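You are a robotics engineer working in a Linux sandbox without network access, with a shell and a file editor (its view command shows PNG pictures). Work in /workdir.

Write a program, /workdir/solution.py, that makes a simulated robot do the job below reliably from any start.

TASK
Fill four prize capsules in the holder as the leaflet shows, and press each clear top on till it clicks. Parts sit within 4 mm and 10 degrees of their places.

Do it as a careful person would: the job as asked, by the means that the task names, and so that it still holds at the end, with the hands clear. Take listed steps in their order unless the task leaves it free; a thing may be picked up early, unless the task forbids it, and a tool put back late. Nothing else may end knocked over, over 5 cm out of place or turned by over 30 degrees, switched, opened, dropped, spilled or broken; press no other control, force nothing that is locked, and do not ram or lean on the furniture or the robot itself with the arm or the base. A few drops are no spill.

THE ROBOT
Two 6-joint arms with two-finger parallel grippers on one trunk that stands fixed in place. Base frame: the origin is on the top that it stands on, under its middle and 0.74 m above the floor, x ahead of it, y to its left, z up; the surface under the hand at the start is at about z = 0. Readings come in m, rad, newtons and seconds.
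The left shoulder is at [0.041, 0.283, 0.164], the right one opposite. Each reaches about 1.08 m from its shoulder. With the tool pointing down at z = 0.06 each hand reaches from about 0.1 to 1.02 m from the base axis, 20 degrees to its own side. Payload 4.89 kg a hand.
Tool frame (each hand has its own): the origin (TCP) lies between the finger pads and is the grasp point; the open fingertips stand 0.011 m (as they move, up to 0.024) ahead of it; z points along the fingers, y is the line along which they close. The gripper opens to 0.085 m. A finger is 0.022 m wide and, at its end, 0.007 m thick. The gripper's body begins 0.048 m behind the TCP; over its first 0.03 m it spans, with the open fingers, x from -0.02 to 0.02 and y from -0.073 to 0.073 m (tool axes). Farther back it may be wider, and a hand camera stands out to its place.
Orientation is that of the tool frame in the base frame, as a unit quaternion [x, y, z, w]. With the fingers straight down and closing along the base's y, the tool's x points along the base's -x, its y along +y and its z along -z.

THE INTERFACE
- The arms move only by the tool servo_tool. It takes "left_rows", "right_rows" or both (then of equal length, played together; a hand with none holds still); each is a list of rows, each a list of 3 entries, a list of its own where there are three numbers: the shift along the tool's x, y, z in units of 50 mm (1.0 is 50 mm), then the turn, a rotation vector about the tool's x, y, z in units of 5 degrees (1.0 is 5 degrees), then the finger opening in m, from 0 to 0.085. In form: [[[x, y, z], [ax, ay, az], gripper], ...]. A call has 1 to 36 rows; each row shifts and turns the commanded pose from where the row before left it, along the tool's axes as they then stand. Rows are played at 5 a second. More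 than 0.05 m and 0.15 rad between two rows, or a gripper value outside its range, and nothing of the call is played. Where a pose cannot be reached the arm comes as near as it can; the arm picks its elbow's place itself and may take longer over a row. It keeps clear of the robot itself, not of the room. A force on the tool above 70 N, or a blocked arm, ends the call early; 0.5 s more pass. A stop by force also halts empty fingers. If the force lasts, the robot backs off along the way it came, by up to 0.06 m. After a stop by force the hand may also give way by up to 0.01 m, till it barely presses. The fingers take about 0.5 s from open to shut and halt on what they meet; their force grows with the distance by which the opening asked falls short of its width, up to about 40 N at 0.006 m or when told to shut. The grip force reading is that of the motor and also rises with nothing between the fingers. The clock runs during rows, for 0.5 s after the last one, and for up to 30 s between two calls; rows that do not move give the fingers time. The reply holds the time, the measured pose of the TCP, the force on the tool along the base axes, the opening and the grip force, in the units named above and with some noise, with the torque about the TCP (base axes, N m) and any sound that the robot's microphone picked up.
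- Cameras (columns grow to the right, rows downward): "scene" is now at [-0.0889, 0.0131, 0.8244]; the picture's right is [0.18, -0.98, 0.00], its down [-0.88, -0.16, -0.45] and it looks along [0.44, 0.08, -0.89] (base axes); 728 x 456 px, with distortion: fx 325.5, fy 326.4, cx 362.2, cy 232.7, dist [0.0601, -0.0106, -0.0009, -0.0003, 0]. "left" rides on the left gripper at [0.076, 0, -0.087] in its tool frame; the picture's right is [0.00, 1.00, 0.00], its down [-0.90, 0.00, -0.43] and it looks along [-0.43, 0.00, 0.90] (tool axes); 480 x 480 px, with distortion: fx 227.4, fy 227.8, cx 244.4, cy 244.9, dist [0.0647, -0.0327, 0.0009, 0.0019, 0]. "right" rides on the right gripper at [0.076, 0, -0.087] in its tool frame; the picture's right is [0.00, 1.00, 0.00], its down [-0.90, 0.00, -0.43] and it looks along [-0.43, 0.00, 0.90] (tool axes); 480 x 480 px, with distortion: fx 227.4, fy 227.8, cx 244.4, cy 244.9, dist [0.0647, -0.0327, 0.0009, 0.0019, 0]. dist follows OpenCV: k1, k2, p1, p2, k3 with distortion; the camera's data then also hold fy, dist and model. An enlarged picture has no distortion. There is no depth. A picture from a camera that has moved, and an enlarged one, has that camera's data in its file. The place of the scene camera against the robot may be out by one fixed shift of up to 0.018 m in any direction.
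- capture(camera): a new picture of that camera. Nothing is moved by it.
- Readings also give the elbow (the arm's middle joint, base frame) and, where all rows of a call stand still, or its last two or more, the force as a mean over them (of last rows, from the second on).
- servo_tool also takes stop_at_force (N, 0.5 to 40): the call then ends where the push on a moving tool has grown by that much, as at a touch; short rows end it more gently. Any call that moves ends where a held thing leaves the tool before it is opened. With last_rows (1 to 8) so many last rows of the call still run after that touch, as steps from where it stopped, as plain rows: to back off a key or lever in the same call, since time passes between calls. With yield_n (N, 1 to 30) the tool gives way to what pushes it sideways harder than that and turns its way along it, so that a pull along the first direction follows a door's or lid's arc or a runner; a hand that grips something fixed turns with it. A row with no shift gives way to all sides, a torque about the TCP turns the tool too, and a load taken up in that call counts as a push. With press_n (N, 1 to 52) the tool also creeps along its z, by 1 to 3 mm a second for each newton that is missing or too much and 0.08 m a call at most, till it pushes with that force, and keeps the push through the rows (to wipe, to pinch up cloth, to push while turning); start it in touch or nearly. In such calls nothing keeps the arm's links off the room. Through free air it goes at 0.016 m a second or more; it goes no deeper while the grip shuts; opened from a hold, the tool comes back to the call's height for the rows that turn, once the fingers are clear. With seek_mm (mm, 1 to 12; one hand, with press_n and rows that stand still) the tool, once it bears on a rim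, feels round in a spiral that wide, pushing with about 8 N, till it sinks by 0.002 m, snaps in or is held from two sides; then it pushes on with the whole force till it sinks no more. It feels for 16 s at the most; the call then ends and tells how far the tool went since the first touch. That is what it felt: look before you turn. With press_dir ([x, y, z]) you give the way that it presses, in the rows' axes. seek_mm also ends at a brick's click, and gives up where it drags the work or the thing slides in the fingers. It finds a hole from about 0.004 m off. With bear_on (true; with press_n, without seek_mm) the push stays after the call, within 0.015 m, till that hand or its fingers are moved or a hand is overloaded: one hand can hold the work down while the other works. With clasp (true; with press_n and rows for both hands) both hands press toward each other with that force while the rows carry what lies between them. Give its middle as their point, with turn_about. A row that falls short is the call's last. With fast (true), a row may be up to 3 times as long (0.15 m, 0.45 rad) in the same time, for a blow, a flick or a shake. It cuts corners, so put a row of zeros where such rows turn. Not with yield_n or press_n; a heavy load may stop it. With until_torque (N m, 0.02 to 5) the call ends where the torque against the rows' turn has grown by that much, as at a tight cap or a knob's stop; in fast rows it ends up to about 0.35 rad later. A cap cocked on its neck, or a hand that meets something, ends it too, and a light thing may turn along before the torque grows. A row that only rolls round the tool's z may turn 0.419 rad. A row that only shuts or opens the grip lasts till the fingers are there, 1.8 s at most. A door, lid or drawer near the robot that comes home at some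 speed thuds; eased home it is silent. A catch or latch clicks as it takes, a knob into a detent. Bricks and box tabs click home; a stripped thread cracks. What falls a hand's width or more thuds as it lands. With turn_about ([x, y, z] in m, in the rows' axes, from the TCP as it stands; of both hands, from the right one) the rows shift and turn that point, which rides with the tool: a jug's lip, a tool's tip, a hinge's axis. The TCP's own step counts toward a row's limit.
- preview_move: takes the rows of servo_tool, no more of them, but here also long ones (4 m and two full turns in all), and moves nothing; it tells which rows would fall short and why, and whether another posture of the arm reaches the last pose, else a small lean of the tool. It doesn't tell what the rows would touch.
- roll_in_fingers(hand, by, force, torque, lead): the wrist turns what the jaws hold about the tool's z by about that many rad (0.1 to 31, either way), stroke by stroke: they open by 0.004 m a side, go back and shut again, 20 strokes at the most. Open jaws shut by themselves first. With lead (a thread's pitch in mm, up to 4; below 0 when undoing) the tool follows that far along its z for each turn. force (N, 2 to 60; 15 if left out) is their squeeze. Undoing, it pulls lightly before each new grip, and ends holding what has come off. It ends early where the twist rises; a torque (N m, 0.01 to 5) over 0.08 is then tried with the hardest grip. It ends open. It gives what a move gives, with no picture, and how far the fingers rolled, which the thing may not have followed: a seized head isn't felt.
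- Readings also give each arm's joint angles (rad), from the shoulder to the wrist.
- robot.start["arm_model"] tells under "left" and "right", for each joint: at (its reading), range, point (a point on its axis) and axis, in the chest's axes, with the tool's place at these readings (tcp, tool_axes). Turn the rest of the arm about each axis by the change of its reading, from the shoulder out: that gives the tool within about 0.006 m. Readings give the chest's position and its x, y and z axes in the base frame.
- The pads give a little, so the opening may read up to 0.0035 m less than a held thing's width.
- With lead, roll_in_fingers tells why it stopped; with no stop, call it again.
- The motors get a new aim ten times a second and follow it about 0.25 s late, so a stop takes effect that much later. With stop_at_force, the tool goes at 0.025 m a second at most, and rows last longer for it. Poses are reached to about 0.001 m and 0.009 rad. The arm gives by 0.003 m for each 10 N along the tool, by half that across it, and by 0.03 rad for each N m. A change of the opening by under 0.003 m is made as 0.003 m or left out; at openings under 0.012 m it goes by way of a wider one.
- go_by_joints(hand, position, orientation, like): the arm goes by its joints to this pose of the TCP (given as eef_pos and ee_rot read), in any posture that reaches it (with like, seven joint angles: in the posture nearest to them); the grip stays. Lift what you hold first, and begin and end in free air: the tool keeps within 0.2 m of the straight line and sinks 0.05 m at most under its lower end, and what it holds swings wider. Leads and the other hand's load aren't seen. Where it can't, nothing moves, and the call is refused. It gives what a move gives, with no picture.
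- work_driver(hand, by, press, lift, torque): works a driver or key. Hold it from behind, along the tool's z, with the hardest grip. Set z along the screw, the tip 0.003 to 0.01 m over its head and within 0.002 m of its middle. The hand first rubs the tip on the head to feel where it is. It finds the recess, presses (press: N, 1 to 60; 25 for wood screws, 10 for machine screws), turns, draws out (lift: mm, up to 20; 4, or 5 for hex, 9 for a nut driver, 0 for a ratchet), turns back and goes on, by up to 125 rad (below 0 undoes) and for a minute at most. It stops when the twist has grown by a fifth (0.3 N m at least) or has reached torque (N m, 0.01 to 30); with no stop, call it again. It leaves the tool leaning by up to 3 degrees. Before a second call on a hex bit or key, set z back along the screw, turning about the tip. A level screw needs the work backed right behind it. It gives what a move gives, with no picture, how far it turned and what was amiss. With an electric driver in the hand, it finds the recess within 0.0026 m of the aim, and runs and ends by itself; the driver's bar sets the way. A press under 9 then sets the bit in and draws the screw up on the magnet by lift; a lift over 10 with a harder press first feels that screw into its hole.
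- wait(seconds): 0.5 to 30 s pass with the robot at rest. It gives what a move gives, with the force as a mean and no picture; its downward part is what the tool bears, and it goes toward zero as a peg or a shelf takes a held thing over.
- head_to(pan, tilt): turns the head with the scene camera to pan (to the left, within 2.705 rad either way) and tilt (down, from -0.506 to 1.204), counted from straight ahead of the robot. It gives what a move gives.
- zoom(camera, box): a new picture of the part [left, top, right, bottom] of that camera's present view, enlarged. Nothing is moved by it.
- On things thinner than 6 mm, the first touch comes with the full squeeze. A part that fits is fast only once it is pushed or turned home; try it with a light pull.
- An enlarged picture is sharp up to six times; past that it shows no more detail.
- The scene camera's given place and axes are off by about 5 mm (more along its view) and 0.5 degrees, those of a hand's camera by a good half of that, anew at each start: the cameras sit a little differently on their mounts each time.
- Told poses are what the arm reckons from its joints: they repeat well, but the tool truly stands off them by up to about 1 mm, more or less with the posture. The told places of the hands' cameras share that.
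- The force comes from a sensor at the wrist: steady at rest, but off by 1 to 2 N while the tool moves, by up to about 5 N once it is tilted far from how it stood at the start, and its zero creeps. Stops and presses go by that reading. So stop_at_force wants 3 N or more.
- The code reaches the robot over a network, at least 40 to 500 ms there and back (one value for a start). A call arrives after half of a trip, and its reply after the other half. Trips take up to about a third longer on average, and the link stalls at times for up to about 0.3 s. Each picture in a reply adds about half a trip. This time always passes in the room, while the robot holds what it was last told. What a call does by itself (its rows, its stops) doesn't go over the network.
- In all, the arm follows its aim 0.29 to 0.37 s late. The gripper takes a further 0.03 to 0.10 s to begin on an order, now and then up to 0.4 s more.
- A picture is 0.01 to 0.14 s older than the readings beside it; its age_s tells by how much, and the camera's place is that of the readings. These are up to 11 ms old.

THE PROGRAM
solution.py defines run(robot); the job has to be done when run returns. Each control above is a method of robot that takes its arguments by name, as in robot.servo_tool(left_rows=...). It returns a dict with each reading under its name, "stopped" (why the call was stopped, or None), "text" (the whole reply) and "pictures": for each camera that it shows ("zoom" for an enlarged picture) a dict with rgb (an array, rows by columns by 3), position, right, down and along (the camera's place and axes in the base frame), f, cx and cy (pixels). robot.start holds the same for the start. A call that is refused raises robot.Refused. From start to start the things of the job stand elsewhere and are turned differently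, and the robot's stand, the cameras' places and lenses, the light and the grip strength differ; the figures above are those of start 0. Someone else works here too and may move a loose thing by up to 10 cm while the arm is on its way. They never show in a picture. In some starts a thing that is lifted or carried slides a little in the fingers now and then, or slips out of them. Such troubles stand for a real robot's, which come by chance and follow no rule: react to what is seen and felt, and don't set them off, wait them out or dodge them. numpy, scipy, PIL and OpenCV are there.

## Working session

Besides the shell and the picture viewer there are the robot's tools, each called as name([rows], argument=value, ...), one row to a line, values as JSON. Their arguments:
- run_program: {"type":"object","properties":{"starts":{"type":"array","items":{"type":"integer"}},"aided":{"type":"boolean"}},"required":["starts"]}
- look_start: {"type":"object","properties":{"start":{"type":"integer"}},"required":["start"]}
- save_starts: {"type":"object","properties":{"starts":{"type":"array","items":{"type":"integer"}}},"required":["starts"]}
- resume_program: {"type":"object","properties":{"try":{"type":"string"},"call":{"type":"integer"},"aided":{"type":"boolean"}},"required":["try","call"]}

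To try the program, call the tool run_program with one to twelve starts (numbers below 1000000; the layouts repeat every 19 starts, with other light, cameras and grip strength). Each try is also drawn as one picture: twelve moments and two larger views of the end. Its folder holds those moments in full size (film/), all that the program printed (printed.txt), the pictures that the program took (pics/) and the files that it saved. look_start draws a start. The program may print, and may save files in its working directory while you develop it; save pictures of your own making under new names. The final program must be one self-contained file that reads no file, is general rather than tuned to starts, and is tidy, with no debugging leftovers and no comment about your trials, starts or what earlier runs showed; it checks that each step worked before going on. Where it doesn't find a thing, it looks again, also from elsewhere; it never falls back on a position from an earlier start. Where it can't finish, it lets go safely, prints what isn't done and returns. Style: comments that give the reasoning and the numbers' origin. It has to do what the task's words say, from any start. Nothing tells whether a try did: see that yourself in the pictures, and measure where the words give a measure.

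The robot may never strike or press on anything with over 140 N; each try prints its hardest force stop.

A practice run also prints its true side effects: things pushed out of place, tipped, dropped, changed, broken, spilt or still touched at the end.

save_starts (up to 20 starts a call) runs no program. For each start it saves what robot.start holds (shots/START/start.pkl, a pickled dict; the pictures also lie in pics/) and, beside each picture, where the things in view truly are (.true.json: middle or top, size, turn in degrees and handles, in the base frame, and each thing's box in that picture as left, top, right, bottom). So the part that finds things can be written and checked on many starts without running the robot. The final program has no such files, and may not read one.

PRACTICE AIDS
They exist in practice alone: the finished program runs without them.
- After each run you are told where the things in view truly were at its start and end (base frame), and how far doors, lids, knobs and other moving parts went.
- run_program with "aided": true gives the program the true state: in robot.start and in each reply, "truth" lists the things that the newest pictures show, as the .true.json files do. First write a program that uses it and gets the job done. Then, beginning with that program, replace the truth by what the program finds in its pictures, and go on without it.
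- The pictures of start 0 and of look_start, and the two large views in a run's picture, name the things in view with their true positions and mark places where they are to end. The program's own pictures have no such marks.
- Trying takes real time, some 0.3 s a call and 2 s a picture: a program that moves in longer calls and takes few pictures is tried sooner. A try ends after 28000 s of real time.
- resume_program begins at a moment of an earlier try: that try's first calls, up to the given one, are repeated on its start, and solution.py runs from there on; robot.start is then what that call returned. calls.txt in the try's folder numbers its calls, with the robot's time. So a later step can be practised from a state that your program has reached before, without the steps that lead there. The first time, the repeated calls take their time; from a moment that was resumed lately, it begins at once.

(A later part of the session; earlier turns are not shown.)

```bash
cd /workdir; cat dev/e_job.py
```

```text
# ------------------------------------------------------------------ the job

YAWS = np.radians(np.arange(-270, 271, 10))
HOVER = 0.05        # this far short of a grip the part is in the middle of the camera's view
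REACH = 0.0095      # how far the fingertips go past a part's waist, if the floor allows
CARRY = 0.042       # the height of a carried part's foot: just over the cups in the holder
LIP = PLATE_TOP + CUP_HEIGHT
DETOUR = 8.0        # the cost of a move that only makes room; a cost of 1 is about that of changing arms

# Fingers that hold a prize don't fit into a cup, and from the lip it would fall 16 mm and bounce.
# So it is taken by its tail with the pads' very edge, and the hand then leans: the pads' corner
# dips into the cup, and the prize hangs there nose down, 3 to 5 mm over the floor.
# Each has directions (degrees) that can be its nose, chosen for narrow, nearly parallel flanks;
# how far behind its middle the pads end, and its width there; the lean; and how far ahead of the
# cup's middle the corner must be for nose and fingers to clear the lip by 1 mm.
Tail = collections.namedtuple('Tail', 'noses behind width lean ahead')
TAILS = {'heart': Tail((47, -47), 0.0, 0.021, 0.55, 0.0023),
         'die': Tail(range(0, 360, 90), 0.001, 0.018, 0.45, 0.003),
         'star': Tail(range(0, 360, 72), 0.005, 0.0173, 0.55, 0.0005),
         'flower': Tail(range(0, 360, 72), 0.004, 0.0178, 0.55, 0.0015)}
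DIP = 0.0045        # a finger is thin only for its last 6 mm

# The end is the hand's (yaw, pitch) when it lets go; with no yaw the part goes to the table.
Plan = collections.namedtuple('Plan', 'cost hand grip width end')


def in_sight(slant, distance):
    """The point of the tool frame at that distance from the camera and that angle to the fingers."""
    return CAMERA_PLACE + distance * np.array([-np.sin(slant), 0.0, np.cos(slant)])


def open_for(thing):
    """An opening that leaves about 6 mm on each side."""
    return thing.model.width + 0.013


def off_middle(points, yaw):
    """How far along the closing line the origin lies from halfway between pads that meet these points."""
    extent = points @ heading(yaw + np.pi / 2)
    return -(extent.max() + extent.min()) / 2


def windings(yaws, period):
    """All the yaws within the wrist's range that differ from these by whole periods."""
    yaws = (wrapped(np.array(yaws), period) + period * np.arange(-2, 3)[:, None]).ravel()
    return yaws[abs(yaws) < YAWS[-1]]


def grip_pose(thing, floor, reach, yaw, pitch):
    """The pose whose fingertips go past the thing's waist by that reach, if the floor allows.

    A leaning finger dips a corner; the thing is then taken nearer to that corner.
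    """
    waist = thing.place + thing.model.waist * thing.axes[:, 2]
    height, dip, level = waist[2] - floor - 0.0018, abs(np.sin(pitch)), np.cos(pitch)
    corner = min(0.011, (height - 0.001 * level) / (dip + 1e-9))
    reach = min(reach, (height - corner * dip) / level)
    return pose_with(np.array([np.sign(pitch) * (corner - 0.011), off_middle(thing.model.points @ thing.axes.T, yaw),
                               fingertip(thing.model.width) - reach]), waist, yaw, pitch)


def pad_corner(kind, lean):
    """Between the pads that hold a prize, the corner that dips when the hand leans that way."""
    return np.array([-0.011 * np.sign(lean), 0.0, fingertip(TAILS[kind].width)])


def tail_grip(thing, yaw, lean):
    """The upright pose that takes a prize by the upper 5.5 mm of its tail."""
    nose, behind = np.sign(lean) * heading(yaw), TAILS[thing.kind].behind
    points = thing.model.points @ thing.axes.T
    aside = off_middle(points[points @ nose < 0.001 - behind], yaw)
    return pose_with(pad_corner(thing.kind, lean) + [0.0, aside, 0.0],
                     thing.place - behind * nose + (points[..., 2].max() - 0.0055) * UP, yaw)


def square_yaws(kind, axes):
    """The hand's yaws at which the pads sit square on a part with these axes."""
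    if kind not in PRIZES:
        return YAWS
    # The heart is narrowest along its axis and across its slanting sides.
    angles = {'heart': (90, 42, 138, 0), 'die': (0, 90)}.get(kind, (18, 54, 90, 126, 162))
    # On its side it is gripped along its face, so that it can be rolled flat.
    return windings(yaw_of(axes) + np.radians((0,) if on_its_side(axes) else angles), np.pi)


class Job:
    """The leaflet's steps.  Only one arm is out at a time, and the other one parked."""

    def __init__(self, robot):
        self.robot, self.table = robot, Table(robot)
        self.hand = self.table.hands[0]
        self.sought, self.scene = None, np.zeros(3)     # the part in work, and where it was last known to be
        self.misses = []        # such pairs that led to trouble
        self.cups = {}          # how far each cup stands from the middle of its ring
        self.reopened = collections.Counter()
        self.faults = {}        # for each prize that cannot be put right, what is wrong with it

    def use(self, hand):
        if hand is not self.hand:
            self.hand.park()
            self.hand = hand
        return hand

    # -------------------------------------------------------------- looking about

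    def view_pose(self, point, slant, distance, gap, yaw=None, pitch=0.0):
        """A free pose with that point in plain sight, as near to that yaw and pitch as can be."""
        hand = self.hand
        poses = np.array([pose_with(in_sight(slant, distance), point, each, lean)
                          for each in YAWS for lean in pitch + np.array([0, 0.2, -0.2, 0.4, -0.4])])
        cost = (hand.choice(poses, gap) + abs(poses[:, 3] - (hand.pose[3] if yaw is None else yaw))
                + 4 * abs(poses[:, 4] - pitch))
        rays = np.linspace(point, poses[:, :3] + tool_axes(poses) @ CAMERA_PLACE, 15, axis=1)
        cost += 6 * (np.minimum(to_mast(rays), self.table.to_fixtures(rays))[:, 3:].min(1) < 0.02)
        if np.isinf(cost.min()):
            raise Trouble(f'the {hand.name} hand cannot look at {np.round(point, 2)}')
        return poses[cost.argmin()]

    def views_from(self, poses):
        views = []
        for pose in poses:
            with contextlib.suppress(Trouble):      # the other views make up for one
                self.hand.travel(pose() if callable(pose) else pose, gap=0.085)
                views.append(self.hand.look())
        return views

    def survey(self, turn=0.0):
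        """Whole pictures of the table, from four poses of each hand that keep over the leaflet."""
        views = []
        for hand in sorted(self.table.hands, key=lambda hand: hand is not self.hand):
            self.use(hand)
            poses = np.array([[0.3, 0.4, 0.24, turn, 0.45], [0.47, 0.38, 0.27, turn, 0.2],
                              [0.44, 0.1, 0.27, turn, 0.2], [0.24, 0.14, 0.24, turn, 0.45]])
            seen = self.views_from(poses * [1, hand.side, 1, hand.side, 1])
            if not seen:
                raise Trouble(f'the {hand.name} hand cannot get over the table')
            if hand.grey is None:
                hand.grey = np.median([view.rgb[:FINGER_ROW] for view in seen], (0, 1, 2))
            views += seen
        return views

    def look_over(self, point, yaw=None):
        """A whole picture of the 15 cm round a point."""
        self.hand.travel(self.view_pose(np.r_[point[:2], 0.0], 0.12, 0.27, 0.085, yaw), gap=0.085)
        return self.hand.look()

    def comb(self):
        """Pictures from lower down and from other sides than those of the survey."""
        views = []
        for hand in sorted(self.table.hands, key=lambda hand: hand is not self.hand):
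            self.use(hand)
            for x, y in ((0.2, 0.5), (0.45, 0.45), (0.4, 0.15), (0.15, 0.25), (0.0, 0.18), (0.12, 0.03)):
                with contextlib.suppress(Trouble):
                    views.append(self.look_over([x, hand.side * y], -hand.side * 1.2))
        return views

    def calibrate(self):
        """Looks at the empty holder from four sides, to place it and to correct the camera."""
        hand, middle = self.hand, on_holder(self.table.holder, PLATE_TOP * UP)
        for turn in (0.0, 0.5):
            views = []
            for yaw, slant, pitch in ((-2.0, 0.1, 0.0), (-0.7, 0.22, 0.3), (0.6, 0.1, 0.0), (1.9, 0.22, 0.2)):
                with contextlib.suppress(Trouble):
                    hand.travel(self.view_pose(middle, slant, 0.2, 0.085, hand.side * (yaw + turn), pitch))
                    views.append(hand.look(middle, 0.1))
            if len(views) >= 3:
                holder, mount, share = fit_holder(views, self.table.holder)
                if share > 0.7:
                    hand.holder, hand.mount, self.table.holder = holder, mount, holder
                    return
        raise Trouble(f'the {hand.name} camera cannot be calibrated on the holder')

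    def prepare(self):
        table, views = self.table, []
        for hand in table.hands:
            # The hands start over the leaflet: first up, then out to the sides.
            hand.play(np.r_[hand.place[:2], 0.36, 0.0, 0.0], hand.parking)
        for turn in (0.0, -0.5, 0.5):
            views += self.survey(turn)
            chart = Chart(views, table)
            table.holder = chart.holder()
            table.leaflet = None if table.holder is None else chart.leaflet(table.holder)
            if table.leaflet is not None:
                break
        else:
            raise Trouble('the holder and the leaflet are not both to be seen')
        for hand in sorted(table.hands, key=lambda hand: hand is not self.hand):
            self.use(hand)
            self.calibrate()
        table.note([view.use_mount(view.hand.mount) for view in views])

    def look_into(self, colour, radius=0.036):
        """An enlargement of what stands on a ring.  From straight above, the lamps would glare on it."""
        middle = ring_middle(self.hand.holder, colour) + 0.012 * UP
        self.hand.travel(self.view_pose(middle, 0.25, 0.15, self.hand.gap))
        return self.hand.look(middle, radius)

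    def top_on(self, view, colour):
        """The sight of a top on that cup.  It shows only by its sheen, but there is just one way for it to lie."""
        there = veiled(view, self.seat(self.hand, colour, colour))
        return Sight(self.seat(self.hand, 'top', colour), np.eye(3), float(there))

    def rummage(self, kind):
        """Looks for a part on the holder from close by; among its colours the survey can't tell one."""
        table, hand = self.table, self.hand
        for colour in sorted(RINGS, key=lambda colour: length(ring_middle(hand.holder, colour) - self.scene)):
            if ('top', colour) in table.placed:
                continue
            view, middle = self.look_into(colour, 0.06), ring_middle(hand.holder, colour)
            sights = [measure(view, kind, middle, PLATE_TOP)]
            if colour in table.built and kind not in RINGS:
                sights.append(self.top_on(view, colour) if kind == 'top' else
                              measure(view, kind, middle, PLATE_TOP + CUP_FLOOR))
            sight = max(sights, key=lambda sight: sight.quality)
            if sight.quality > 0.55:
                table.loose = [thing for thing in table.loose if length((thing.place - sight.place)[:2]) > 0.015]
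                table.loose.append(Thing(kind, sight.place, 1.0))
                return

    def find(self, kind, colour):
        """The likeliest thing of that kind, and of the tops the nearest to that ring."""
        ring = ring_middle(self.table.holder, colour)

        def belief(thing):
            doubts = sum(sought == kind and length(place - thing.place) < 0.02 for sought, place in self.misses)
            return min(thing.score, 0.8) * 0.6 ** doubts
        for search, least in ((None, 0.45), (self.survey, 0.3), (self.comb, 0.0)):
            if search:
                self.table.note(search())
                self.rummage(kind)
            things = [thing for thing in self.table.loose if thing.kind == kind and belief(thing) > least]
            if things:
                thing = max(things, key=lambda thing: belief(thing) - 0.3 * length(thing.place - ring))
                self.sought, self.scene = kind, thing.place
                return thing
        raise Stuck(f'no {called(kind)} is to be seen')

    def inspect(self, thing, view=None):
        """Measures a loose thing in that view, or from where the hand is."""
        table, kind = self.table, thing.kind
        view = view or self.hand.look(thing.place, thing.model.radius + 0.018)
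        if kind == 'top' and table.ring_at(thing.place):
            sight = self.top_on(view, table.ring_at(thing.place))
        else:
            sight = measure(view, kind, thing.place, table.floor_under(kind, thing.place), thing.looks)
        if sight.quality < 0.45 or length((sight.place - thing.place)[:2]) > 0.05:
            table.loose.remove(thing)
            raise Trouble(f'the {called(kind)} is not where it was seen')
        if kind not in PRIZES:
            thing.keyed = kind != 'top' or sight.axes[2, 2] > 0.9 and sight.quality > 0.85 or len(thing.looks) > 2
        elif kind == 'heart':
            # Its faces are alike, so it is taken to have rolled as little as may be.
            if np.trace(thing.axes.T @ sight.axes) < np.trace(thing.axes.T @ sight.axes * [1, -1, -1]):
                sight = sight._replace(axes=sight.axes * [1, -1, -1]) if sight.axes[2, 2] < 0.5 else sight
        elif sight.axes[2, 2] > 0.9:
            # A cup hides the loop and the die's sides; there, its front is kept track of.
            in_cup = table.ring_at(sight.place)
            turn = None if in_cup else 0.0 if kind == 'die' else loop_side(view, kind, sight)
            change = yaw_of(thing.axes) - yaw_of(sight.axes)
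            if turn is None and thing.keyed and (in_cup or length(sight.place - thing.place) < 0.005):
                turn = change - wrapped(change, thing.model.period)
            thing.keyed = turn is not None
            sight = sight._replace(axes=sight.axes @ about_z(turn or 0.0))
        else:
            thing.keyed = False
        thing.place, thing.axes, thing.score = sight.place, sight.axes, 1.0
        table.loose = [other for other in table.loose
                       if other is thing or length((other.place - thing.place)[:2]) > 0.015]

    # -------------------------------------------------------------- moving parts

    def grip_costs(self, hand, thing, grips):
        cost = sum(hand.choice(backed(grips, back), open_for(thing), thing) for back in (0, HOVER)) / 2
        # Changing arms takes time, and an arm works best on its own side.
        return (cost + 0.3 * abs(grips[:, 3] - hand.pose[3]) + (hand is not self.hand)
                + 12 * max(0.0, -hand.side * thing.place[1] - 0.05))

    def grips(self, hand, thing, yaws, pitches, reach):
        """Poses for gripping a thing by its waist, and what each costs."""
< truncated lines 282-431 >
...pots = GRID[::14, ::14].reshape(-1, 3)
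        spots = spots[(table.to_things(spots) > 0.065) & (table.to_fixtures(spots) > 0.06) & (spots[:, 0] > 0.1)]
        far = length(spots[:, :2] - hand.place[:2]) + length(spots[:, :2] - table.holder[:2])
        choices = []
        for spot, distance in sorted(zip(spots, far), key=lambda entry: entry[1])[:80]:
            blocked = hand.room(np.array([np.r_[spot[:2], 0.025, yaw, 0.0] for yaw in YAWS[9:45:2]]), 0.064) < 0
            poses = np.array([pose_with(thing.place, spot, yaw, pitch) for yaw in YAWS])
            axes = tool_axes(poses)
            lowest = fingertip(hand.gap) * np.cos(pitch) + 0.011 * abs(np.sin(pitch))
            poses[:, 2] = max(poses[0, 2] + thing.model.depth(axes[0] @ thing.axes) - 0.001, lowest + 0.001)
            cost = (hand.choice(poses, open_for(thing)) + hand.choice(backed(poses, HOVER), open_for(thing))
                    + hand.choice(raised(poses, CARRY), hand.gap) + 0.3 * abs(YAWS - hand.pose[3]))
            if thing.kind in PRIZES:
                cost += 0.6 * abs(wrapped(np.array([yaw_of(each @ thing.axes) for each in axes]) - table.holder[2]))
            # Every third yaw round the best one is choice enough.
            choices += list(zip(cost + 8 * blocked.mean() + 8 * distance, poses))[cost.argmin() % 3::3]
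        return [pose for cost, pose in sorted(choices, key=lambda entry: entry[0]) if np.isfinite(cost)]

    def set_aside(self, pitch, colour=None):
        """Sets the load down at that lean, if it can be on a spot from where it gets further."""
        hand, thing = self.hand, self.hand.load

        def leads_on(pose):
            plans = self.onward_plans(thing.at_rest(pose, self.table), colour)
            return min((plan.cost for plan in plans), default=0.0) < DETOUR
        hand.load = None        # what follows is planned for the empty hand
        poses = self.aside_poses(thing, pitch)
        pose = next(itertools.chain(filter(leads_on, poses[:150]), poses), None)
        hand.load = thing
        if pose is None:
            raise Trouble(f'there is no room to set the {called(thing.kind)} down')
        hand.travel(raised(pose, CARRY))
        self.put(pose)
        crown = hand.axes @ thing.axes[:, 2]
        if thing.kind not in PRIZES and abs(crown[2]) < 0.5:
            # On its rim it could fall either way.  Rolled on by 16 mm, it swings 40 degrees between the pads.
            hand.play(hand.pose - np.r_[0.016 * crown[:2], 0, 0, 0], step=0.002,
                      press_n=8, press_dir=(-hand.axes[2]).tolist())
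            thing.axes = hand.axes.T
        self.let_go()

    def set_in(self, colour, yaw, lean):
        """Puts the load in its place on that ring.  Returns False if it is held too crookedly."""
        hand, thing = self.hand, self.hand.load

        def end():
            if thing.kind in PRIZES:
                return self.hanging(hand, thing.kind, colour, yaw, lean)
            # A cup is set down in touch.  A top is let go just short, so as not to rock cup and prize.
            short = 0.0007 if thing.kind == 'top' else -0.001
            return pose_with(thing.place, self.seat(hand, thing.kind, colour) + short * UP, yaw)
        pose = end()
        axes = tool_axes(pose)
        foot = pose[2] + axes[2] @ thing.place - thing.model.depth(axes @ thing.axes)
        hand.travel(raised(pose, CARRY - foot))
        self.check_load()
        if -thing.axes[2, 2] < np.cos(0.2):
            return False
        self.put(end())
        self.let_go(thing.kind in PRIZES)
        return True

    def bring(self, thing, colour=None):
        """Moves a thing to that ring, or to a better place on the table where that cannot be done at once."""
        plan = self.approach(thing, colour)
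        if plan is None:
            others = [other for other in self.table.others(thing)
                      if length(other.place - thing.place) < 0.09 and not self.table.ring_at(other.place)]
            if not colour or not others:
                raise Trouble(f'there is no way to grip the {called(thing.kind)}')
            self.bring(min(others, key=lambda other: length(other.place - thing.place)))
            return
        self.pick(thing, plan.grip, plan.width)
        yaw, pitch = plan.end
        if yaw is None or not self.set_in(colour, yaw, pitch):
            self.set_aside(pitch if yaw is None else 0.0, colour)

    # -------------------------------------------------------------- the leaflet's steps
    # Each does what comes next for its part, and enters it as placed once the result is checked.

    def cup_stands(self, view, colour):
        """Whether the cup stands upright in its ring.  Notes how far from the middle."""
        middle = ring_middle(self.hand.holder, colour) + CUP_HEIGHT / 2 * UP
        sight = fit_round(view, colour, middle, np.eye(3), 0.003 * np.eye(3)[:2], 0.03 * np.eye(3)[:2])
        offset = (sight.place - middle)[:2]
        stands = (sight.quality > 0.45 and hollow(view, sight)
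                  and sight.axes[2, 2] > np.cos(0.1) and length(offset) < 0.0025)
        if stands:
            self.cups[colour] = offset
        return stands

    def seat_cup(self, colour):
        cup = self.find(colour, colour)
        if self.table.ring_at(cup.place) == colour and self.cup_stands(self.look_into(colour), colour):
            self.table.enter((colour, colour), cup)
            self.table.built[colour] = LIP
        else:
            self.bring(cup, colour)

    def nudge(self, middle, offset, turn):
        """Drags a prize in its cup with the shut fingertips.  Returns False if they meet it too high up.

        They have 2 mm of play each way inside the lip.  The hand turns about its own axis,
        which swings the prize's offset round as well; the stroke allows for that.
        """
        hand, spin = self.hand, about_z(turn)[:2, :2]
        stroke = -2 * np.linalg.solve(np.eye(2) + spin, spin @ offset)
        stroke *= min(1.0, 0.004 / length(stroke))
        starts = np.array([np.r_[middle[:2] - stroke / 2, LIP + 0.008 + fingertip(0), yaw, 0.0] for yaw in YAWS])
        cost = (hand.choice(starts, 0.0) + hand.choice(starts + [0, 0, 0, turn, 0], 0.0)
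                + abs(YAWS - hand.pose[3]))
        start = starts[cost.argmin()]
        hand.travel(start, gap=0.0)
        reached = hand.land(np.r_[start[:2], middle[2] + 0.0015 + fingertip(0), start[3:]]) < 0.002
        if reached:
            hand.play(still=3, press_n=4)
            hand.play(hand.pose + np.r_[stroke, 0.0, turn, 0.0], step=0.002, press_n=4)
        hand.play(np.r_[hand.pose[:2], start[2], hand.pose[3:]], step=0.01)
        return reached

    def topple(self, prize, way):
        """Lays down a prize that stands on edge in its cup, so that its upper end goes that way.

        Under flat fingertips it would only slide.  So a corner of the leaning fingertips bears on it
        nearly over the edge that it is to tip about, and follows the arc: 11 mm on and 3 mm down.
        """
        hand, spot = self.hand, np.r_[prize.place[:2], prize.post()[2]] + 0.0035 * way
        poses = np.array([pose_with(np.array([-0.011 * np.sign(lean), 0.0, fingertip(0)]), spot, yaw, lean)
                          for lean in (0.55, -0.55)
                          for yaw in windings([np.arctan2(way[1], way[0]) + np.pi * (lean < 0)], 2 * np.pi)])
        pose = poses[(hand.choice(raised(poses, 0.015), 0.0) + 0.3 * abs(poses[:, 3] - hand.pose[3])).argmin()]
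        hand.travel(raised(pose, 0.015), gap=0.0)
        if hand.land(raised(pose, -0.002)) < 0.006:
            hand.play(hand.pose + np.r_[0.011 * way - 0.003 * UP, 0.0, 0.0], step=0.002, stop_at_force=15)
        hand.withdraw(0.025)
        prize.axes = cv2.Rodrigues(np.pi / 2 * np.cross(UP, way))[0] @ prize.axes

    def fill_cup(self, kind):
        colour = PRIZES[kind]
        prize = self.find(kind, colour)
        if self.table.ring_at(prize.place) != colour:
            self.bring(prize, colour)
            return
        for strokes in range(10):
            view = self.look_into(colour)
            if not self.cup_stands(view, colour):
                self.table.loose.remove(prize)
                del self.table.placed[colour, colour], self.table.built[colour]
                raise Trouble(f'the {colour} cup has left its ring')
            self.inspect(prize, view)
            if self.table.ring_at(prize.place) != colour:
                return
            offset = (prize.place - ring_middle(self.hand.holder, colour))[:2]
            turn = wrapped(self.hand.holder[2] - yaw_of(prize.axes), prize.period())
            middle = np.r_[prize.place[:2] - offset, prize.post()[2]]
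            if on_its_side(prize.axes) and kind != 'die':
                # It needs room to fall into, so it is first drawn 6 mm back from the middle.
                offset -= 0.006 * prize.axes[:2, 2]
                if length(offset) < 0.002 or strokes % 3 == 2:
                    self.topple(prize, -prize.axes[:, 2])
                else:
                    self.nudge(middle, offset, 0.0)
            # Allowed are 4 mm and 10 degrees; the rest is kept for errors of measurement and for the top's jolt.
            elif max(length(offset) / 0.0015, abs(turn) / np.radians(3)) > (1.0 if strokes < 4 else 1.6):
                turn = np.clip(turn, -1.2, 1.2)
                if self.nudge(middle, offset, turn):
                    prize.axes = about_z(turn) @ prize.axes
                elif kind != 'die':     # it only looked flat, and leans with its foot up the cup's wall
                    prize.place, prize.axes, _ = Matcher(view, kind, prize.place, True).lying(
                        prize.model.tumbled, PLATE_TOP + CUP_FLOOR)
                    self.topple(prize, -prize.axes[:, 2] * np.sign(prize.axes[:2, 2] @ offset))
            else:
                self.faults.pop(kind, None)
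                if prize.axes[2, 2] < 0.5:
                    self.faults[kind] = f'the {kind} lies wrong side up in its cup, out of the fingers\' reach'
                self.table.enter((kind, colour), prize)
                return
        raise Trouble(f'the {kind} will not stay in the middle of its cup')

    def press_top(self, colour):
        """Presses a top with the shut fingertips, harder and harder.  Returns whether it has clicked."""
        hand, clicks = self.hand, self.table.clicks
        apex = self.seat(hand, 'top', colour) + TOP_HEIGHT / 2 * UP
        poses = np.array([np.r_[apex + (0.012 + fingertip(0)) * UP, yaw, 0.0] for yaw in YAWS])
        above = poses[(hand.choice(poses, 0.0) + abs(YAWS - hand.pose[3])).argmin()]
        hand.travel(above, gap=0.0)
        hand.land(raised(above, -0.017))
        # A top that has caught on the cup's lip stands some 4 mm too high, and one upside down is not felt at all.
        if -0.004 < hand.place[2] - fingertip(0) - apex[2] < 0.002:
            for force in (15, 30, 42, 52):
                if self.table.clicks == clicks:
                    hand.play(still=7, press_n=force)
        hand.play(raised(above, 0.02), step=0.01)
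        return self.table.clicks > clicks

    def close_capsule(self, kind):
        colour, table = PRIZES[kind], self.table
        top = self.find('top', colour)
        if table.ring_at(top.place) != colour:
            self.bring(top, colour)
            return
        # A top that lands off the middle rocks the cup, and this is the last chance to see to the prize.
        view, prize, cup = self.look_into(colour), table.placed[kind, colour], self.seat(self.hand, colour, colour)
        self.inspect(top, view)
        sight = Matcher(unveiled(view, cup), kind, prize.place, True).lying([prize.axes], PLATE_TOP + CUP_FLOOR)
        turn = wrapped(self.hand.holder[2] - yaw_of(sight.axes), prize.model.period)
        jolted = sight.quality < 0.35 or length((sight.place - cup)[:2]) > 0.0025 or abs(turn) > np.radians(6.5)
        if jolted and self.reopened[kind] < 3:      # glare on the top can also feign that
            self.reopened[kind] += 1
            self.bring(top)
            table.loose.append(table.placed.pop((kind, colour)))
        elif self.press_top(colour):
            table.enter(('top', colour), top)
            table.built[colour] = TOP_SEAT + TOP_HEIGHT
        else:
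            self.bring(top, colour)

    def recover(self):
        """Lets go of what is held, gets clear, and looks what has become of the things near by."""
        hand = self.hand
        if hand.load is not None and hand.holds():
            with contextlib.suppress(Trouble):
                self.set_aside(np.clip(np.arctan2(hand.load.axes[0, 2], -hand.load.axes[2, 2]), -0.55, 0.75))
        if hand.load is not None and hand.holds():
            hand.land(raised(hand.pose, -hand.place[2]))
            self.let_go()
        lost, hand.load = hand.load, None
        if lost:
            self.scene = hand.place
        if hand.opening > 0.01 and hand.place[2] < 0.05:
            hand.set_gap(hand.gap + 0.012)
        if hand.place[2] < 0.07:
            hand.withdraw(0.04)
        with contextlib.suppress(Trouble):
            self.table.note([self.look_over(self.scene)])
            if lost and off_plate(self.table.holder, self.scene) < 0.04:
                self.rummage(lost.kind)

    def undone(self):
        """What is left of the leaflet's steps, as (method, part, words)."""
        steps = [((colour, colour), self.seat_cup, colour, f'the {colour} cup on its ring') for colour in RINGS]
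        steps += [((kind, colour), self.fill_cup, kind, f'the {kind} in the {colour} cup')
                  for kind, colour in PRIZES.items()]
        steps += [(('top', colour), self.close_capsule, kind, f'a top clicked on the {colour} cup')
                  for kind, colour in reversed(PRIZES.items())]
        return [step for entry, *step in steps if entry not in self.table.placed]

    def work(self):
        """Keeps at the first step that is not done, recovering from what goes wrong on the way."""
        attempts = collections.Counter()
        while self.undone():
            step, part, words = self.undone()[0]
            attempts[words] += 1
            if attempts[words] > 20:
                raise Stuck(f'20 attempts have not got {words}')
            try:
                step(part)
            except (Trouble, self.robot.Refused) as trouble:
                print(f'Trying again: {trouble}.')
                self.misses.append((self.sought, self.scene))
                self.recover()


def run(robot):
    job = Job(robot)
    try:
        job.prepare()
        job.work()
        print('All four capsules are filled and closed.', *(f'But {fault}.' for fault in job.faults.values()))
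    except (Stuck, Trouble, robot.Refused) as trouble:
        print(f'Stopped: {trouble}.  Not done: {"; ".join(words for _, _, words in job.undone())}.')
    with contextlib.suppress(Trouble, robot.Refused):
        job.hand.park()
```

```bash
cd /workdir; cat dev/d_survey.py; cat tmp/t43.py
```

```text
# ------------------------------------------------------------------ the survey

CELL = 0.0015
GRID = np.stack(np.meshgrid(np.arange(-0.12, 0.62, CELL), np.arange(-0.62, 0.62, CELL), 0.0,
                            indexing='ij'), -1)[:, :, 0]
FINGER_ROW = 275        # the open fingers fill a hand camera's picture below this row


def whiteness(image):
    """Paper is warmer in colour than the grey table, though not always brighter."""
    return (ramp(tint(image, 0, 2), 0.01, 0.06) * ramp(saturation(image), 0.3, 0.2)
            * ramp(image.mean(2), 0.2, 0.35))


def paleness(image):
    """The die is brighter than the 45 mm of table round it, or warmer, and mostly both."""
    around = cv2.medianBlur((image * 160).clip(0, 255).astype(np.uint8), 31) / 160
    ratio = (image + 0.03) / (around + 0.03)
    return (ramp(np.log(ratio.mean(2)) / 0.15 + np.log(ratio[..., 0] / ratio[..., 2]) / 0.08, 0.2, 1.0)
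            * ramp(saturation(image), 0.25, 0.15) * ramp(saturation(around), 0.25, 0.15))


def glassiness(image):
    """About 1 higher on a clear top than on the table round it."""
    return (tint(image, 1, 0).clip(-0.02, 0.04) / 0.022 * ramp(saturation(image), 0.16, 0.1)
            * ramp(image.mean(2), 0.15, 0.3))


def ring_mean(values, inner, outer):
    reach = int(outer / CELL) + 1
    radius = CELL * np.hypot(*np.mgrid[-reach:reach + 1, -reach:reach + 1])
    ring = ((radius >= inner) & (radius < outer)).astype(np.float32)
    return cv2.filter2D(values.astype(np.float32), -1, ring / ring.sum())


def peaks(score, least):
    """The best places of a map, as (score, point)."""
    cells = np.argwhere((score > least) & (score == cv2.dilate(score, np.ones((25, 25)))))
    return sorted(((score[i, j], GRID[i, j]) for i, j in cells), key=lambda peak: -peak[0])[:8]


class Chart:
    """Whole pictures laid flat at half the height of the parts, and merged."""

    LEVEL = GRID + 0.011 * UP

    def __init__(self, views, table):
        self.images, self.weights = [], []
        for view in views:
            pixels = view.pixels(self.LEVEL)
            rays = np.linspace(self.LEVEL[::4, ::4], view.place, 24)[:-3]
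            hidden = table.to_screens(rays.reshape(1, -1, 3), view).reshape(rays.shape[:-1]).min(0) < 0.005
            seen = (view.inside(pixels) & (pixels[..., 1] < FINGER_ROW)
                    & (cv2.resize(hidden.astype(np.uint8), GRID.shape[1::-1]) == 0))
            self.images.append(sampled(view.image(), pixels))
            # Steep views count most, since they smear a part's height least over the table.
            self.weights.append(seen * (view.place[2] / length(GRID - view.place)) ** 4)
        self.known = ramp(sum(self.weights), 0.03, 0.1)

    def merged(self, feature, *arguments):
        total = sum(feature(image, *arguments) * weight for image, weight in zip(self.images, self.weights))
        return self.known * total / (sum(self.weights) + 1e-6)

    def spots(self, kind):
        """How much each cell looks like the middle of such a part: a full disc with nothing round it."""
        if kind == 'die':       # what is hidden may be white too, as the leaflet is
            values = self.merged(paleness)
            return ring_mean(values, 0, 0.009) - ring_mean(values + 1 - self.known, 0.016, 0.022)
        values = self.merged(glassiness) if kind == 'top' else self.merged(likeness, kind)
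        if kind in PRIZES:
            return ring_mean(values, 0, 0.009) - ring_mean(values, 0.016, 0.022)
        core, band = ring_mean(values, 0, 0.013), ring_mean(values, 0.013, 0.024)
        return band + np.minimum(core - band, 0.05) - ring_mean(values, 0.031, 0.038)

    def holder(self):
        """The four rings that best keep the holder's pattern, as [x, y, yaw], or None."""
        found = []
        for colour in RINGS:
            values = self.merged(likeness, colour)
            score = ring_mean(values, 0.018, 0.027) - 0.6 * (ring_mean(values, 0, 0.012)
                                                             + ring_mean(values, 0.033, 0.037))
            found.append([complex(*point[:2]) for _, point in peaks(score, 0.3)])
        pattern = np.array([complex(*place) for place in RINGS.values()])
        best, least = None, 0.008
        for rings in map(np.array, itertools.product(*found)):
            middle = rings.mean()
            yaw = np.angle(((rings - middle) * pattern.conj()).sum())
            miss = abs(rings - middle - pattern * np.exp(1j * yaw)).max()
            if miss < least:
                best, least = np.array([middle.real, middle.imag, yaw]), miss
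        return best

    def leaflet(self, holder):
        """The middle of the leaflet's foot, as [x, y, yaw], or None: paper beyond it, table before."""
        paper = (2 * self.merged(whiteness) - self.known) * (off_plate(holder, GRID) > 0.008)
        steps = CELL * np.stack(np.mgrid[-45:46, -165:166, 0:1], -1)[:, :, 0]
        found = []
        for yaw in np.arange(-0.25, 0.25, 0.01):
            beyond, aside, _ = np.moveaxis(steps @ about_z(yaw), -1, 0)
            sheet = (beyond > 0) & (beyond < 0.015) & (abs(aside) < LEAFLET_HALF)
            pattern = 2.0 * sheet - ((abs(beyond) < 0.015) & (abs(aside) < LEAFLET_HALF + 0.025))
            score = cv2.filter2D(paper, -1, pattern / abs(pattern).sum()) * (GRID[..., 0] > holder[0])
            found.append((score.max(), *GRID[np.unravel_index(score.argmax(), score.shape)][:2], yaw))
        score, x, y, yaw = max(found)
        # The chart lies 11 mm above the foot, which draws it some 5 mm toward the cameras.
        return np.array([x + 0.005, y, yaw]) if score > 0.35 else None


class Thing:
    """A part as last seen: in the base frame, or in the tool's frame while it is held."""

    def __init__(self, kind, place, score):
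        self.kind, self.model, self.place, self.score = kind, MODELS[kind], place, score
        self.axes = np.eye(3)
        self.keyed = kind == 'heart'    # whether it is known which side is its front, or of a round part its top
        self.looks = []

    def period(self):
        """The turn after which it cannot be told from what it was."""
        return 2 * np.pi if self.keyed else self.model.period

    def at_rest(self, pose, table):
        """A held thing as it would lie if let go at that pose: on the side that is nearest to flat."""
        thing, axes = Thing(self.kind, pose[:3] + tool_axes(pose) @ self.place, 1.0), tool_axes(pose) @ self.axes
        side = abs(axes[2]).argmax()
        thing.axes = Rotation.align_vectors([UP], [axes[:, side] * np.sign(axes[2, side])])[0].as_matrix() @ axes
        thing.place[2] = table.floor_under(self.kind, thing.place) + self.model.depth(thing.axes)
        thing.keyed = self.keyed
        return thing

    def post(self):
        """The upright cylinder that it takes up, as (place, radius, top)."""
        return self.place, self.model.radius + 0.001, self.place[2] + self.model.depth(-self.axes)


class Table:
    """What is known of the table and of what stands on it."""

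    def __init__(self, robot):
        self.holder = self.leaflet = None
        self.loose = []
        self.built = {}     # for each ring with a cup, the height of what stands on it
        self.placed = {}    # the parts that are in their places, by (kind, colour of the ring)
        self.clicks = 0         # how many have been heard
        self.hands = [Hand(robot, name, self) for name in ('left', 'right')]

    def enter(self, entry, thing):
        self.loose.remove(thing)
        self.placed[entry] = thing

    def to_fixtures(self, points):
        """The distance to what bounds the work place.

        The leaflet leans back from its foot, and its prop reaches nearly to the wall.  Low
        things of other jobs stand along that wall, and from 0.55 m to either side.
        """
        if self.leaflet is None:
            return np.ones(points.shape[:-1])
        shifted = points - [*self.leaflet[:2], 0.0]
        local = shifted @ about_z(self.leaflet[2])
        face = np.array([-LEAFLET_HEIGHT, 0.0, LEAFLET_BACK]) / np.hypot(LEAFLET_HEIGHT, LEAFLET_BACK)
        leaflet = np.max([local @ face, abs(local[..., 1]) - LEAFLET_HALF, local[..., 2] - LEAFLET_HEIGHT], 0)
        return np.min([leaflet, LEAFLET_BACK - shifted[..., 0],
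                       np.maximum(0.09 - shifted[..., 0], points[..., 2] - 0.07),
                       np.maximum(0.53 - abs(points[..., 1] - self.holder[1]), points[..., 2] - 0.13)], 0)

    def others(self, ignore):
        """The loose things to keep clear of.  What scores less is mostly a gleam on the robot's own stand."""
        return [thing for thing in self.loose if thing is not ignore and thing.score > 0.55]

    def posts(self, ignore=None):
        return ([thing.post() for thing in self.others(ignore)]
                + [(ring_middle(self.holder, colour), TOP_RADIUS, top) for colour, top in self.built.items()])

    def to_things(self, points, ignore=None):
        if self.holder is None:
            return points[..., 2] - 0.06
        rings = [(ring_middle(self.holder, colour), RING_OUTSIDE, RING_TOP) for colour in RINGS]
        return np.min([np.maximum(off_plate(self.holder, points), points[..., 2] - PLATE_TOP)]
                      + [to_post(points, *post) for post in rings + self.posts(ignore)], 0)

    def ring_at(self, place):
        """The colour of the ring that this place is over, or None."""
        return next((colour for colour in RINGS
                     if length((place - ring_middle(self.holder, colour))[:2]) < 0.014), None)

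    def floor_under(self, kind, place):
        if self.ring_at(place) in self.built:
            return TOP_SEAT if kind == 'top' else PLATE_TOP + CUP_FLOOR
        return PLATE_TOP if off_plate(self.holder, place) < 0 else 0.0

    def routes(self, start, goal):
        """Level routes for a load, the best first.  It is not carried over other things needlessly."""
        spots = [on_holder(self.holder, np.array([x, y, 0.0]))[:2]
                 for x, y in itertools.product((-0.125, 0, 0.125), repeat=2) if x or y]
        spots += [(start + goal) / 2 + 0.08 * way for way in WAYS[::15]]
        posts = self.posts()

        def cost(route):
            points = np.linspace(route[:-1], route[1:], 25)
            risk = 1 + 6 * ramp(off_plate(self.holder, points), 0.03, 0.0)
            for place, radius, _ in posts:
                risk += 6 * ramp(length(points - place[:2]) - radius, 0.035, 0.015)
            return length(np.diff(route, axis=0)) @ risk.mean(0) + 0.02 * len(route)
        return sorted((np.array([start, *via, goal]) for count in range(3)
                       for via in itertools.permutations(spots, count)), key=cost)[:30]

    def to_screens(self, points, view):
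        """The distance to what can hide the table in that view: mast, leaflet and the arms."""
        spans = [to_mast(points), self.to_fixtures(points)]
        for hand in self.hands:
            links, _ = arm_links(hand.side, (view.pose if hand is view.hand else hand.parking)[None])
            spans += [to_capsule(points, *links[name]) - 0.005 for name in ('base', 'shoulder', 'upper arm')]
        return np.min(spans, 0)

    def note(self, views):
        """Replaces the loose things in the area that these pictures show by those seen now.

        What has been seen on the holder from close by is kept, as it may not show from afar.
        """
        chart = Chart(views, self)
        shown = ring_mean(chart.known, 0, 0.02)
        self.loose = [thing for thing in self.loose
                      if shown.flat[length(GRID[..., :2] - thing.place[:2]).argmin()] < 0.9
                      or (thing.score == 1 and off_plate(self.holder, thing.place) < 0)]
        found = []
        for kind, model in MODELS.items():
            if kind != 'top' and (kind, PRIZES.get(kind, kind)) in self.placed:
                continue
            for score, point in peaks(chart.spots(kind), 0.4):
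                # The holder's own colours look somewhat like parts, and so does the back of the mast.
                if off_plate(self.holder, point) < 0:
                    score *= score - 0.15 if kind not in ('die', 'top') else 0.0
                score *= ramp(self.to_fixtures(point), 0.0, 0.012) * (0.55 if point[0] < -0.04 else 1.0)
                height = self.floor_under(kind, point) + model.depth(np.eye(3))
                found.append(Thing(kind, point + height * UP, score))
        for thing in sorted(found, key=lambda thing: -thing.score):
            # Two parts cannot be in one place; 9 mm allow for the survey's error and the prizes' notches.
            if thing.score > 0.3 and all(length(thing.place[:2] - other.place[:2])
                                         > thing.model.radius + other.model.radius - 0.009 for other in self.loose):
                self.loose.append(thing)
import sys,glob,itertools,time; sys.path.insert(0,'/workdir/dev')
from off import *; import rec
from multiprocessing import Pool
S=build('a_head.py','b1_view.py','b2_parts.py')
def hooked(view,ring):
    out=[]
    for aside,height,count in ((0.025,0.036,12),(0.049,0.027,20)):
        for way in S.heading(np.arange(count)*2*np.pi/count):
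            axes=cv2.Rodrigues(0.83*np.cross(S.UP,way))[0]
            out.append(S.fit_round(view,'top',np.r_[ring[:2],height]+aside*way,axes,np.diag([0.004,0.004,0.002]),np.array([0.2*S.UP,0.05*np.cross(S.UP,way)])))
    return max(out,key=lambda s:s.quality)
def one(a):
    run,ns=a; out=[]; done=set()
    for tag,n,view,args,truth in rec.records(run,S):
        if (tag=='top' or n in ns) and n not in done:
            done.add(n); v=view(); t0=time.time(); ring=args[1]; s=hooked(v,ring); dt=time.time()-t0
            m=S.measure(v,'top',ring,0.008)
            t=[a for a in truth or [] if 'top' in a['name']]; t=min(t,key=lambda a:np.linalg.norm(a['centre']-ring)) if t else None
            out.append(f"{run[-3:]} {n} {dt:.1f}s q {s.quality:.2f} (plain {m.quality:.2f}) at {np.round((s.place-ring)*1e3)} tilt {np.degrees(np.arccos(s.axes[2,2])):.0f} | true {t and np.round((t['centre']-ring)*1e3)} {t and t['tilt']}")
    return out
if __name__=='__main__':
  for o in Pool(2).map(one,[(r,()) for r in sorted(glob.glob('/workdir/runs/063_*'))]+[('/workdir/runs/059_start116',(383,386,389,392,458,461,528,531,608))]): print('\n'.join(o))
```

```bash
cd /workdir; sed -n 275,440p dev/e_job.py
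```

```text
        cost = sum(hand.choice(backed(grips, back), open_for(thing), thing) for back in (0, HOVER)) / 2
        # Changing arms takes time, and an arm works best on its own side.
        return (cost + 0.3 * abs(grips[:, 3] - hand.pose[3]) + (hand is not self.hand)
                + 12 * max(0.0, -hand.side * thing.place[1] - 0.05))

    def grips(self, hand, thing, yaws, pitches, reach):
        """Poses for gripping a thing by its waist, and what each costs."""
        floor = thing.place[2] - thing.model.depth(thing.axes)
        poses = np.array([grip_pose(thing, floor, reach, yaw, pitch) for yaw in yaws for pitch in pitches])
        return poses, self.grip_costs(hand, thing, poses)

    def seat(self, hand, kind, colour):
        """Where the middle of that ring's cup, or of the top that lies loose on it, belongs."""
        shift, foot = (self.cups[colour], TOP_SEAT) if kind == 'top' else (0.0, PLATE_TOP)
        return np.r_[ring_middle(hand.holder, colour)[:2] + shift, foot + MODELS[kind].depth(np.eye(3))]

    def hanging(self, hand, kind, colour, yaw, lean):
        """The pose in which the hand lets a prize go in that cup."""
        corner = np.r_[ring_middle(hand.holder, colour)[:2] + self.cups[colour], LIP - DIP]
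        return pose_with(pad_corner(kind, lean), corner + TAILS[kind].ahead * np.sign(lean) * heading(yaw), yaw, lean)

    def seating_plan(self, hand, thing, colour):
        """An upright grip that takes a cup or a top straight to its place."""
        grips, cost = self.grips(hand, thing, YAWS, [0.0], REACH)
        tcp = self.seat(hand, thing.kind, colour) + (grips[0, 2] - thing.place[2] + 0.002) * UP
        cost = cost[:, None] + 0.2 * abs(YAWS - grips[:, 3:4]) + hand.choice(
            np.array([np.r_[tcp, yaw, 0.0] for yaw in YAWS]), open_for(thing), thing)
        first, last = np.unravel_index(cost.argmin(), cost.shape)
        return Plan(cost.min(), hand, grips[first], thing.model.width, (YAWS[last], 0.0))

    def hanging_plan(self, hand, thing, colour):
        """A grip by the tail that takes a prize straight into its cup, turned as nearly right as can be."""
        tail, plans = TAILS[thing.kind], []
        for lean in (tail.lean, -tail.lean):
            yaws = windings(yaw_of(thing.axes) + np.radians(tail.noses) + np.pi * (lean < 0), 2 * np.pi)
            grips = np.array([tail_grip(thing, yaw, lean) for yaw in yaws])
            ends = np.array([self.hanging(hand, thing.kind, colour, yaw, lean) for yaw in YAWS])
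            turns = YAWS - yaws[:, None]
            miss = wrapped(turns + yaw_of(thing.axes) - hand.holder[2], thing.period())
            cost = (self.grip_costs(hand, thing, grips)[:, None] + 0.2 * abs(turns) + 2.5 * abs(miss).clip(0.09)
                    + hand.choice(raised(ends, 2 * DIP), tail.width, thing)
                    + hand.choice(backed(ends, HOVER), tail.width, thing))
            first, last = np.unravel_index(cost.argmin(), cost.shape)
            plans.append(Plan(cost.min(), hand, grips[first], tail.width,
                              (YAWS[last] - miss[first, last].clip(-0.09, 0.09), lean)))
        return min(plans, key=lambda plan: plan.cost)

    def rolling_plan(self, hand, thing):
        """A grip at one lean, to let a tumbled thing go at the other.

        A prize turns by 75 degrees and tips the rest.  A round part needs all that the camera's
        height over the table allows.
        """
        plans = []
        for first, last in itertools.permutations((0.75, -0.55) if thing.kind in PRIZES else (1.05, -0.75)):
            grips, cost = self.grips(hand, thing, square_yaws(thing.kind, thing.axes), [first], 0.001)
            ends = tool_axes(np.column_stack([grips[:, :4], np.full(len(grips), last)]))
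            rises = np.einsum('nj,nij,i->n', ends[:, 2], tool_axes(grips), thing.axes[:, 2])
            cost[rises < thing.axes[2, 2] + 0.5] = np.inf
            plans.append(Plan(cost.min(), hand, grips[cost.argmin()], thing.model.width, (None, last)))
        return min(plans, key=lambda plan: plan.cost)

    def aside_plan(self, hand, thing):
        """A grip, leaning if need be, to set the thing down in the open just as it lies."""
        plans = []
        # Second best is a grip across a prize's corners, and third a shallow one that keeps above the rings.
        for yaws, reach, extra in ((square_yaws(thing.kind, thing.axes), REACH, 0.0),
                                   (YAWS, REACH, 2.0), (YAWS, 0.003, 5.0)):
            grips, cost = self.grips(hand, thing, yaws, np.arange(-8, 9) / 10, reach)
            cost = cost + extra + 4 * abs(grips[:, 4])
            grip = grips[cost.argmin()]
            plans.append(Plan(cost.min() + DETOUR, hand, grip, thing.model.width, (None, grip[4])))
        return min(plans, key=lambda plan: plan.cost)

    def onward_plans(self, thing, colour):
        """The plans that get a thing further as it lies: right side up, or else to that ring."""
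        if thing.axes[2, 2] < 0.5 and thing.place[2] - thing.model.depth(thing.axes) < 0.001:
            return [self.rolling_plan(hand, thing) for hand in self.table.hands]
        if colour and thing.axes[2, 2] > 0.9:
            direct = self.hanging_plan if thing.kind in PRIZES else self.seating_plan
            return [direct(hand, thing, colour) for hand in self.table.hands]
        return []

    def approach(self, thing, colour):
        """Plans and looks by turns, till the hand hovers over the grip that it is going to take."""
        start = self.hand.pose
        for looks in range(7):
            plan = min(self.onward_plans(thing, colour) + [self.aside_plan(hand, thing) for hand in self.table.hands],
                       key=lambda plan: plan.cost)
            if np.isinf(plan.cost):
                return None
            hand, hover = plan.hand, backed(plan.grip, HOVER)
            if looks in (1, 2) and not thing.keyed and (thing.axes[2, 2] > 0.9 or thing.kind not in PRIZES):
                # A prize hides its own loop, or a top may be overturned: look from another side.
                with contextlib.suppress(Trouble):      # close to the arm's base there may be no other
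                    hand, hover = self.hand, self.view_pose(thing.place, 0.2 if thing.kind in PRIZES else 0.45, 0.15,
                                                            open_for(thing), start[3] + (1.5 if looks == 1 else -1.5))
            elif looks and hand is self.hand and length((hand.pose - hover) / [0.01, 0.01, 0.01, 0.25, 0.1]) < 1:
                return plan
            self.use(hand).travel(hover, gap=open_for(thing))
            self.inspect(thing)
        raise Trouble(f'the {called(thing.kind)} does not look the same twice')

    def pick(self, thing, grip, width):
        hand, model = self.hand, thing.model
        hand.play(backed(grip, 0.036))
        if hand.land(grip) > 0.003:
            hand.failed.append(grip)
            raise Trouble(f'the fingers met something on their way to the {called(thing.kind)}')
        hand.set_gap(width - 0.004)
        if not hand.holds() or not -0.004 < hand.gap - width < 0.008:
            raise Trouble(f'the fingers missed the {called(thing.kind)}')
        rise = max(0.015, CARRY - (thing.place[2] - model.depth(thing.axes)))
        self.table.loose.remove(thing)
        closing = hand.axes[:, 1]       # along this line the pads have pushed it to where it was meant to be
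        place = thing.place + closing * (closing @ (hand.place - grip[:3]))
        thing.place, thing.axes = (place - hand.place) @ hand.axes, hand.axes.T @ thing.axes
        hand.load = thing
        lifts = np.array([raised(backed(hand.pose, back), rise - back * np.cos(grip[4])) for back in (0, 0.025, 0.05)])
        hand.play(raised(hand.pose, 0.006), lifts[(hand.room(lifts, hand.gap) > 0).argmax()], step=0.012)
        self.check_load()

    def check_load(self):
        """Makes sure that the part is still held, and measures how."""
        hand, thing = self.hand, self.hand.load
        place, axes = hand.place + hand.axes @ thing.place, hand.axes @ thing.axes
        if not hand.holds():
            raise Trouble(f'the {called(thing.kind)} slipped out of the fingers')
        sight = measure_held(hand.look(place, thing.model.radius + 0.012), thing.kind, place, axes, hand.axes)
        if sight.quality > 0.45:
            thing.place, thing.axes = (sight.place - hand.place) @ hand.axes, hand.axes.T @ sight.axes

    def put(self, pose):
        """Lowers the load to that pose, or till it touches.  Returns how far short it ended."""
        self.hand.play(raised(pose, max(0.009, self.hand.place[2] - pose[2] - 0.005)), step=0.01)
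        short = self.hand.land(pose)
        if not self.hand.holds():
            raise Trouble(f'the {called(self.hand.load.kind)} slipped out of the fingers')
        return short

    def let_go(self, in_cup=False):
        hand = self.hand
        thing, held, hand.load = hand.load.at_rest(hand.pose, self.table), hand.gap, None
        self.table.loose.append(thing)
        self.scene = thing.place
        if in_cup:
            # Opened by 2.5 mm the fingers would jam in the lip and lift the cup, so they narrow again to leave.
            hand.set_gap(held + 0.0015)
            hand.set_gap(held - 0.002)
        if not in_cup or hand.holds():
            hand.set_gap(held + (0.002 if in_cup else 0.012))
        hand.withdraw(HOVER)

    def aside_poses(self, thing, pitch):
        """Poses at that lean that set a held thing on an open spot of the table, the best first."""
        hand, table = self.hand, self.table
        spots = GRID[::14, ::14].reshape(-1, 3)
        spots = spots[(table.to_things(spots) > 0.065) & (table.to_fixtures(spots) > 0.06) & (spots[:, 0] > 0.1)]
        far = length(spots[:, :2] - hand.place[:2]) + length(spots[:, :2] - table.holder[:2])
        choices = []
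        for spot, distance in sorted(zip(spots, far), key=lambda entry: entry[1])[:80]:
            blocked = hand.room(np.array([np.r_[spot[:2], 0.025, yaw, 0.0] for yaw in YAWS[9:45:2]]), 0.064) < 0
            poses = np.array([pose_with(thing.place, spot, yaw, pitch) for yaw in YAWS])
            axes = tool_axes(poses)
            lowest = fingertip(hand.gap) * np.cos(pitch) + 0.011 * abs(np.sin(pitch))
            poses[:, 2] = max(poses[0, 2] + thing.model.depth(axes[0] @ thing.axes) - 0.001, lowest + 0.001)
```

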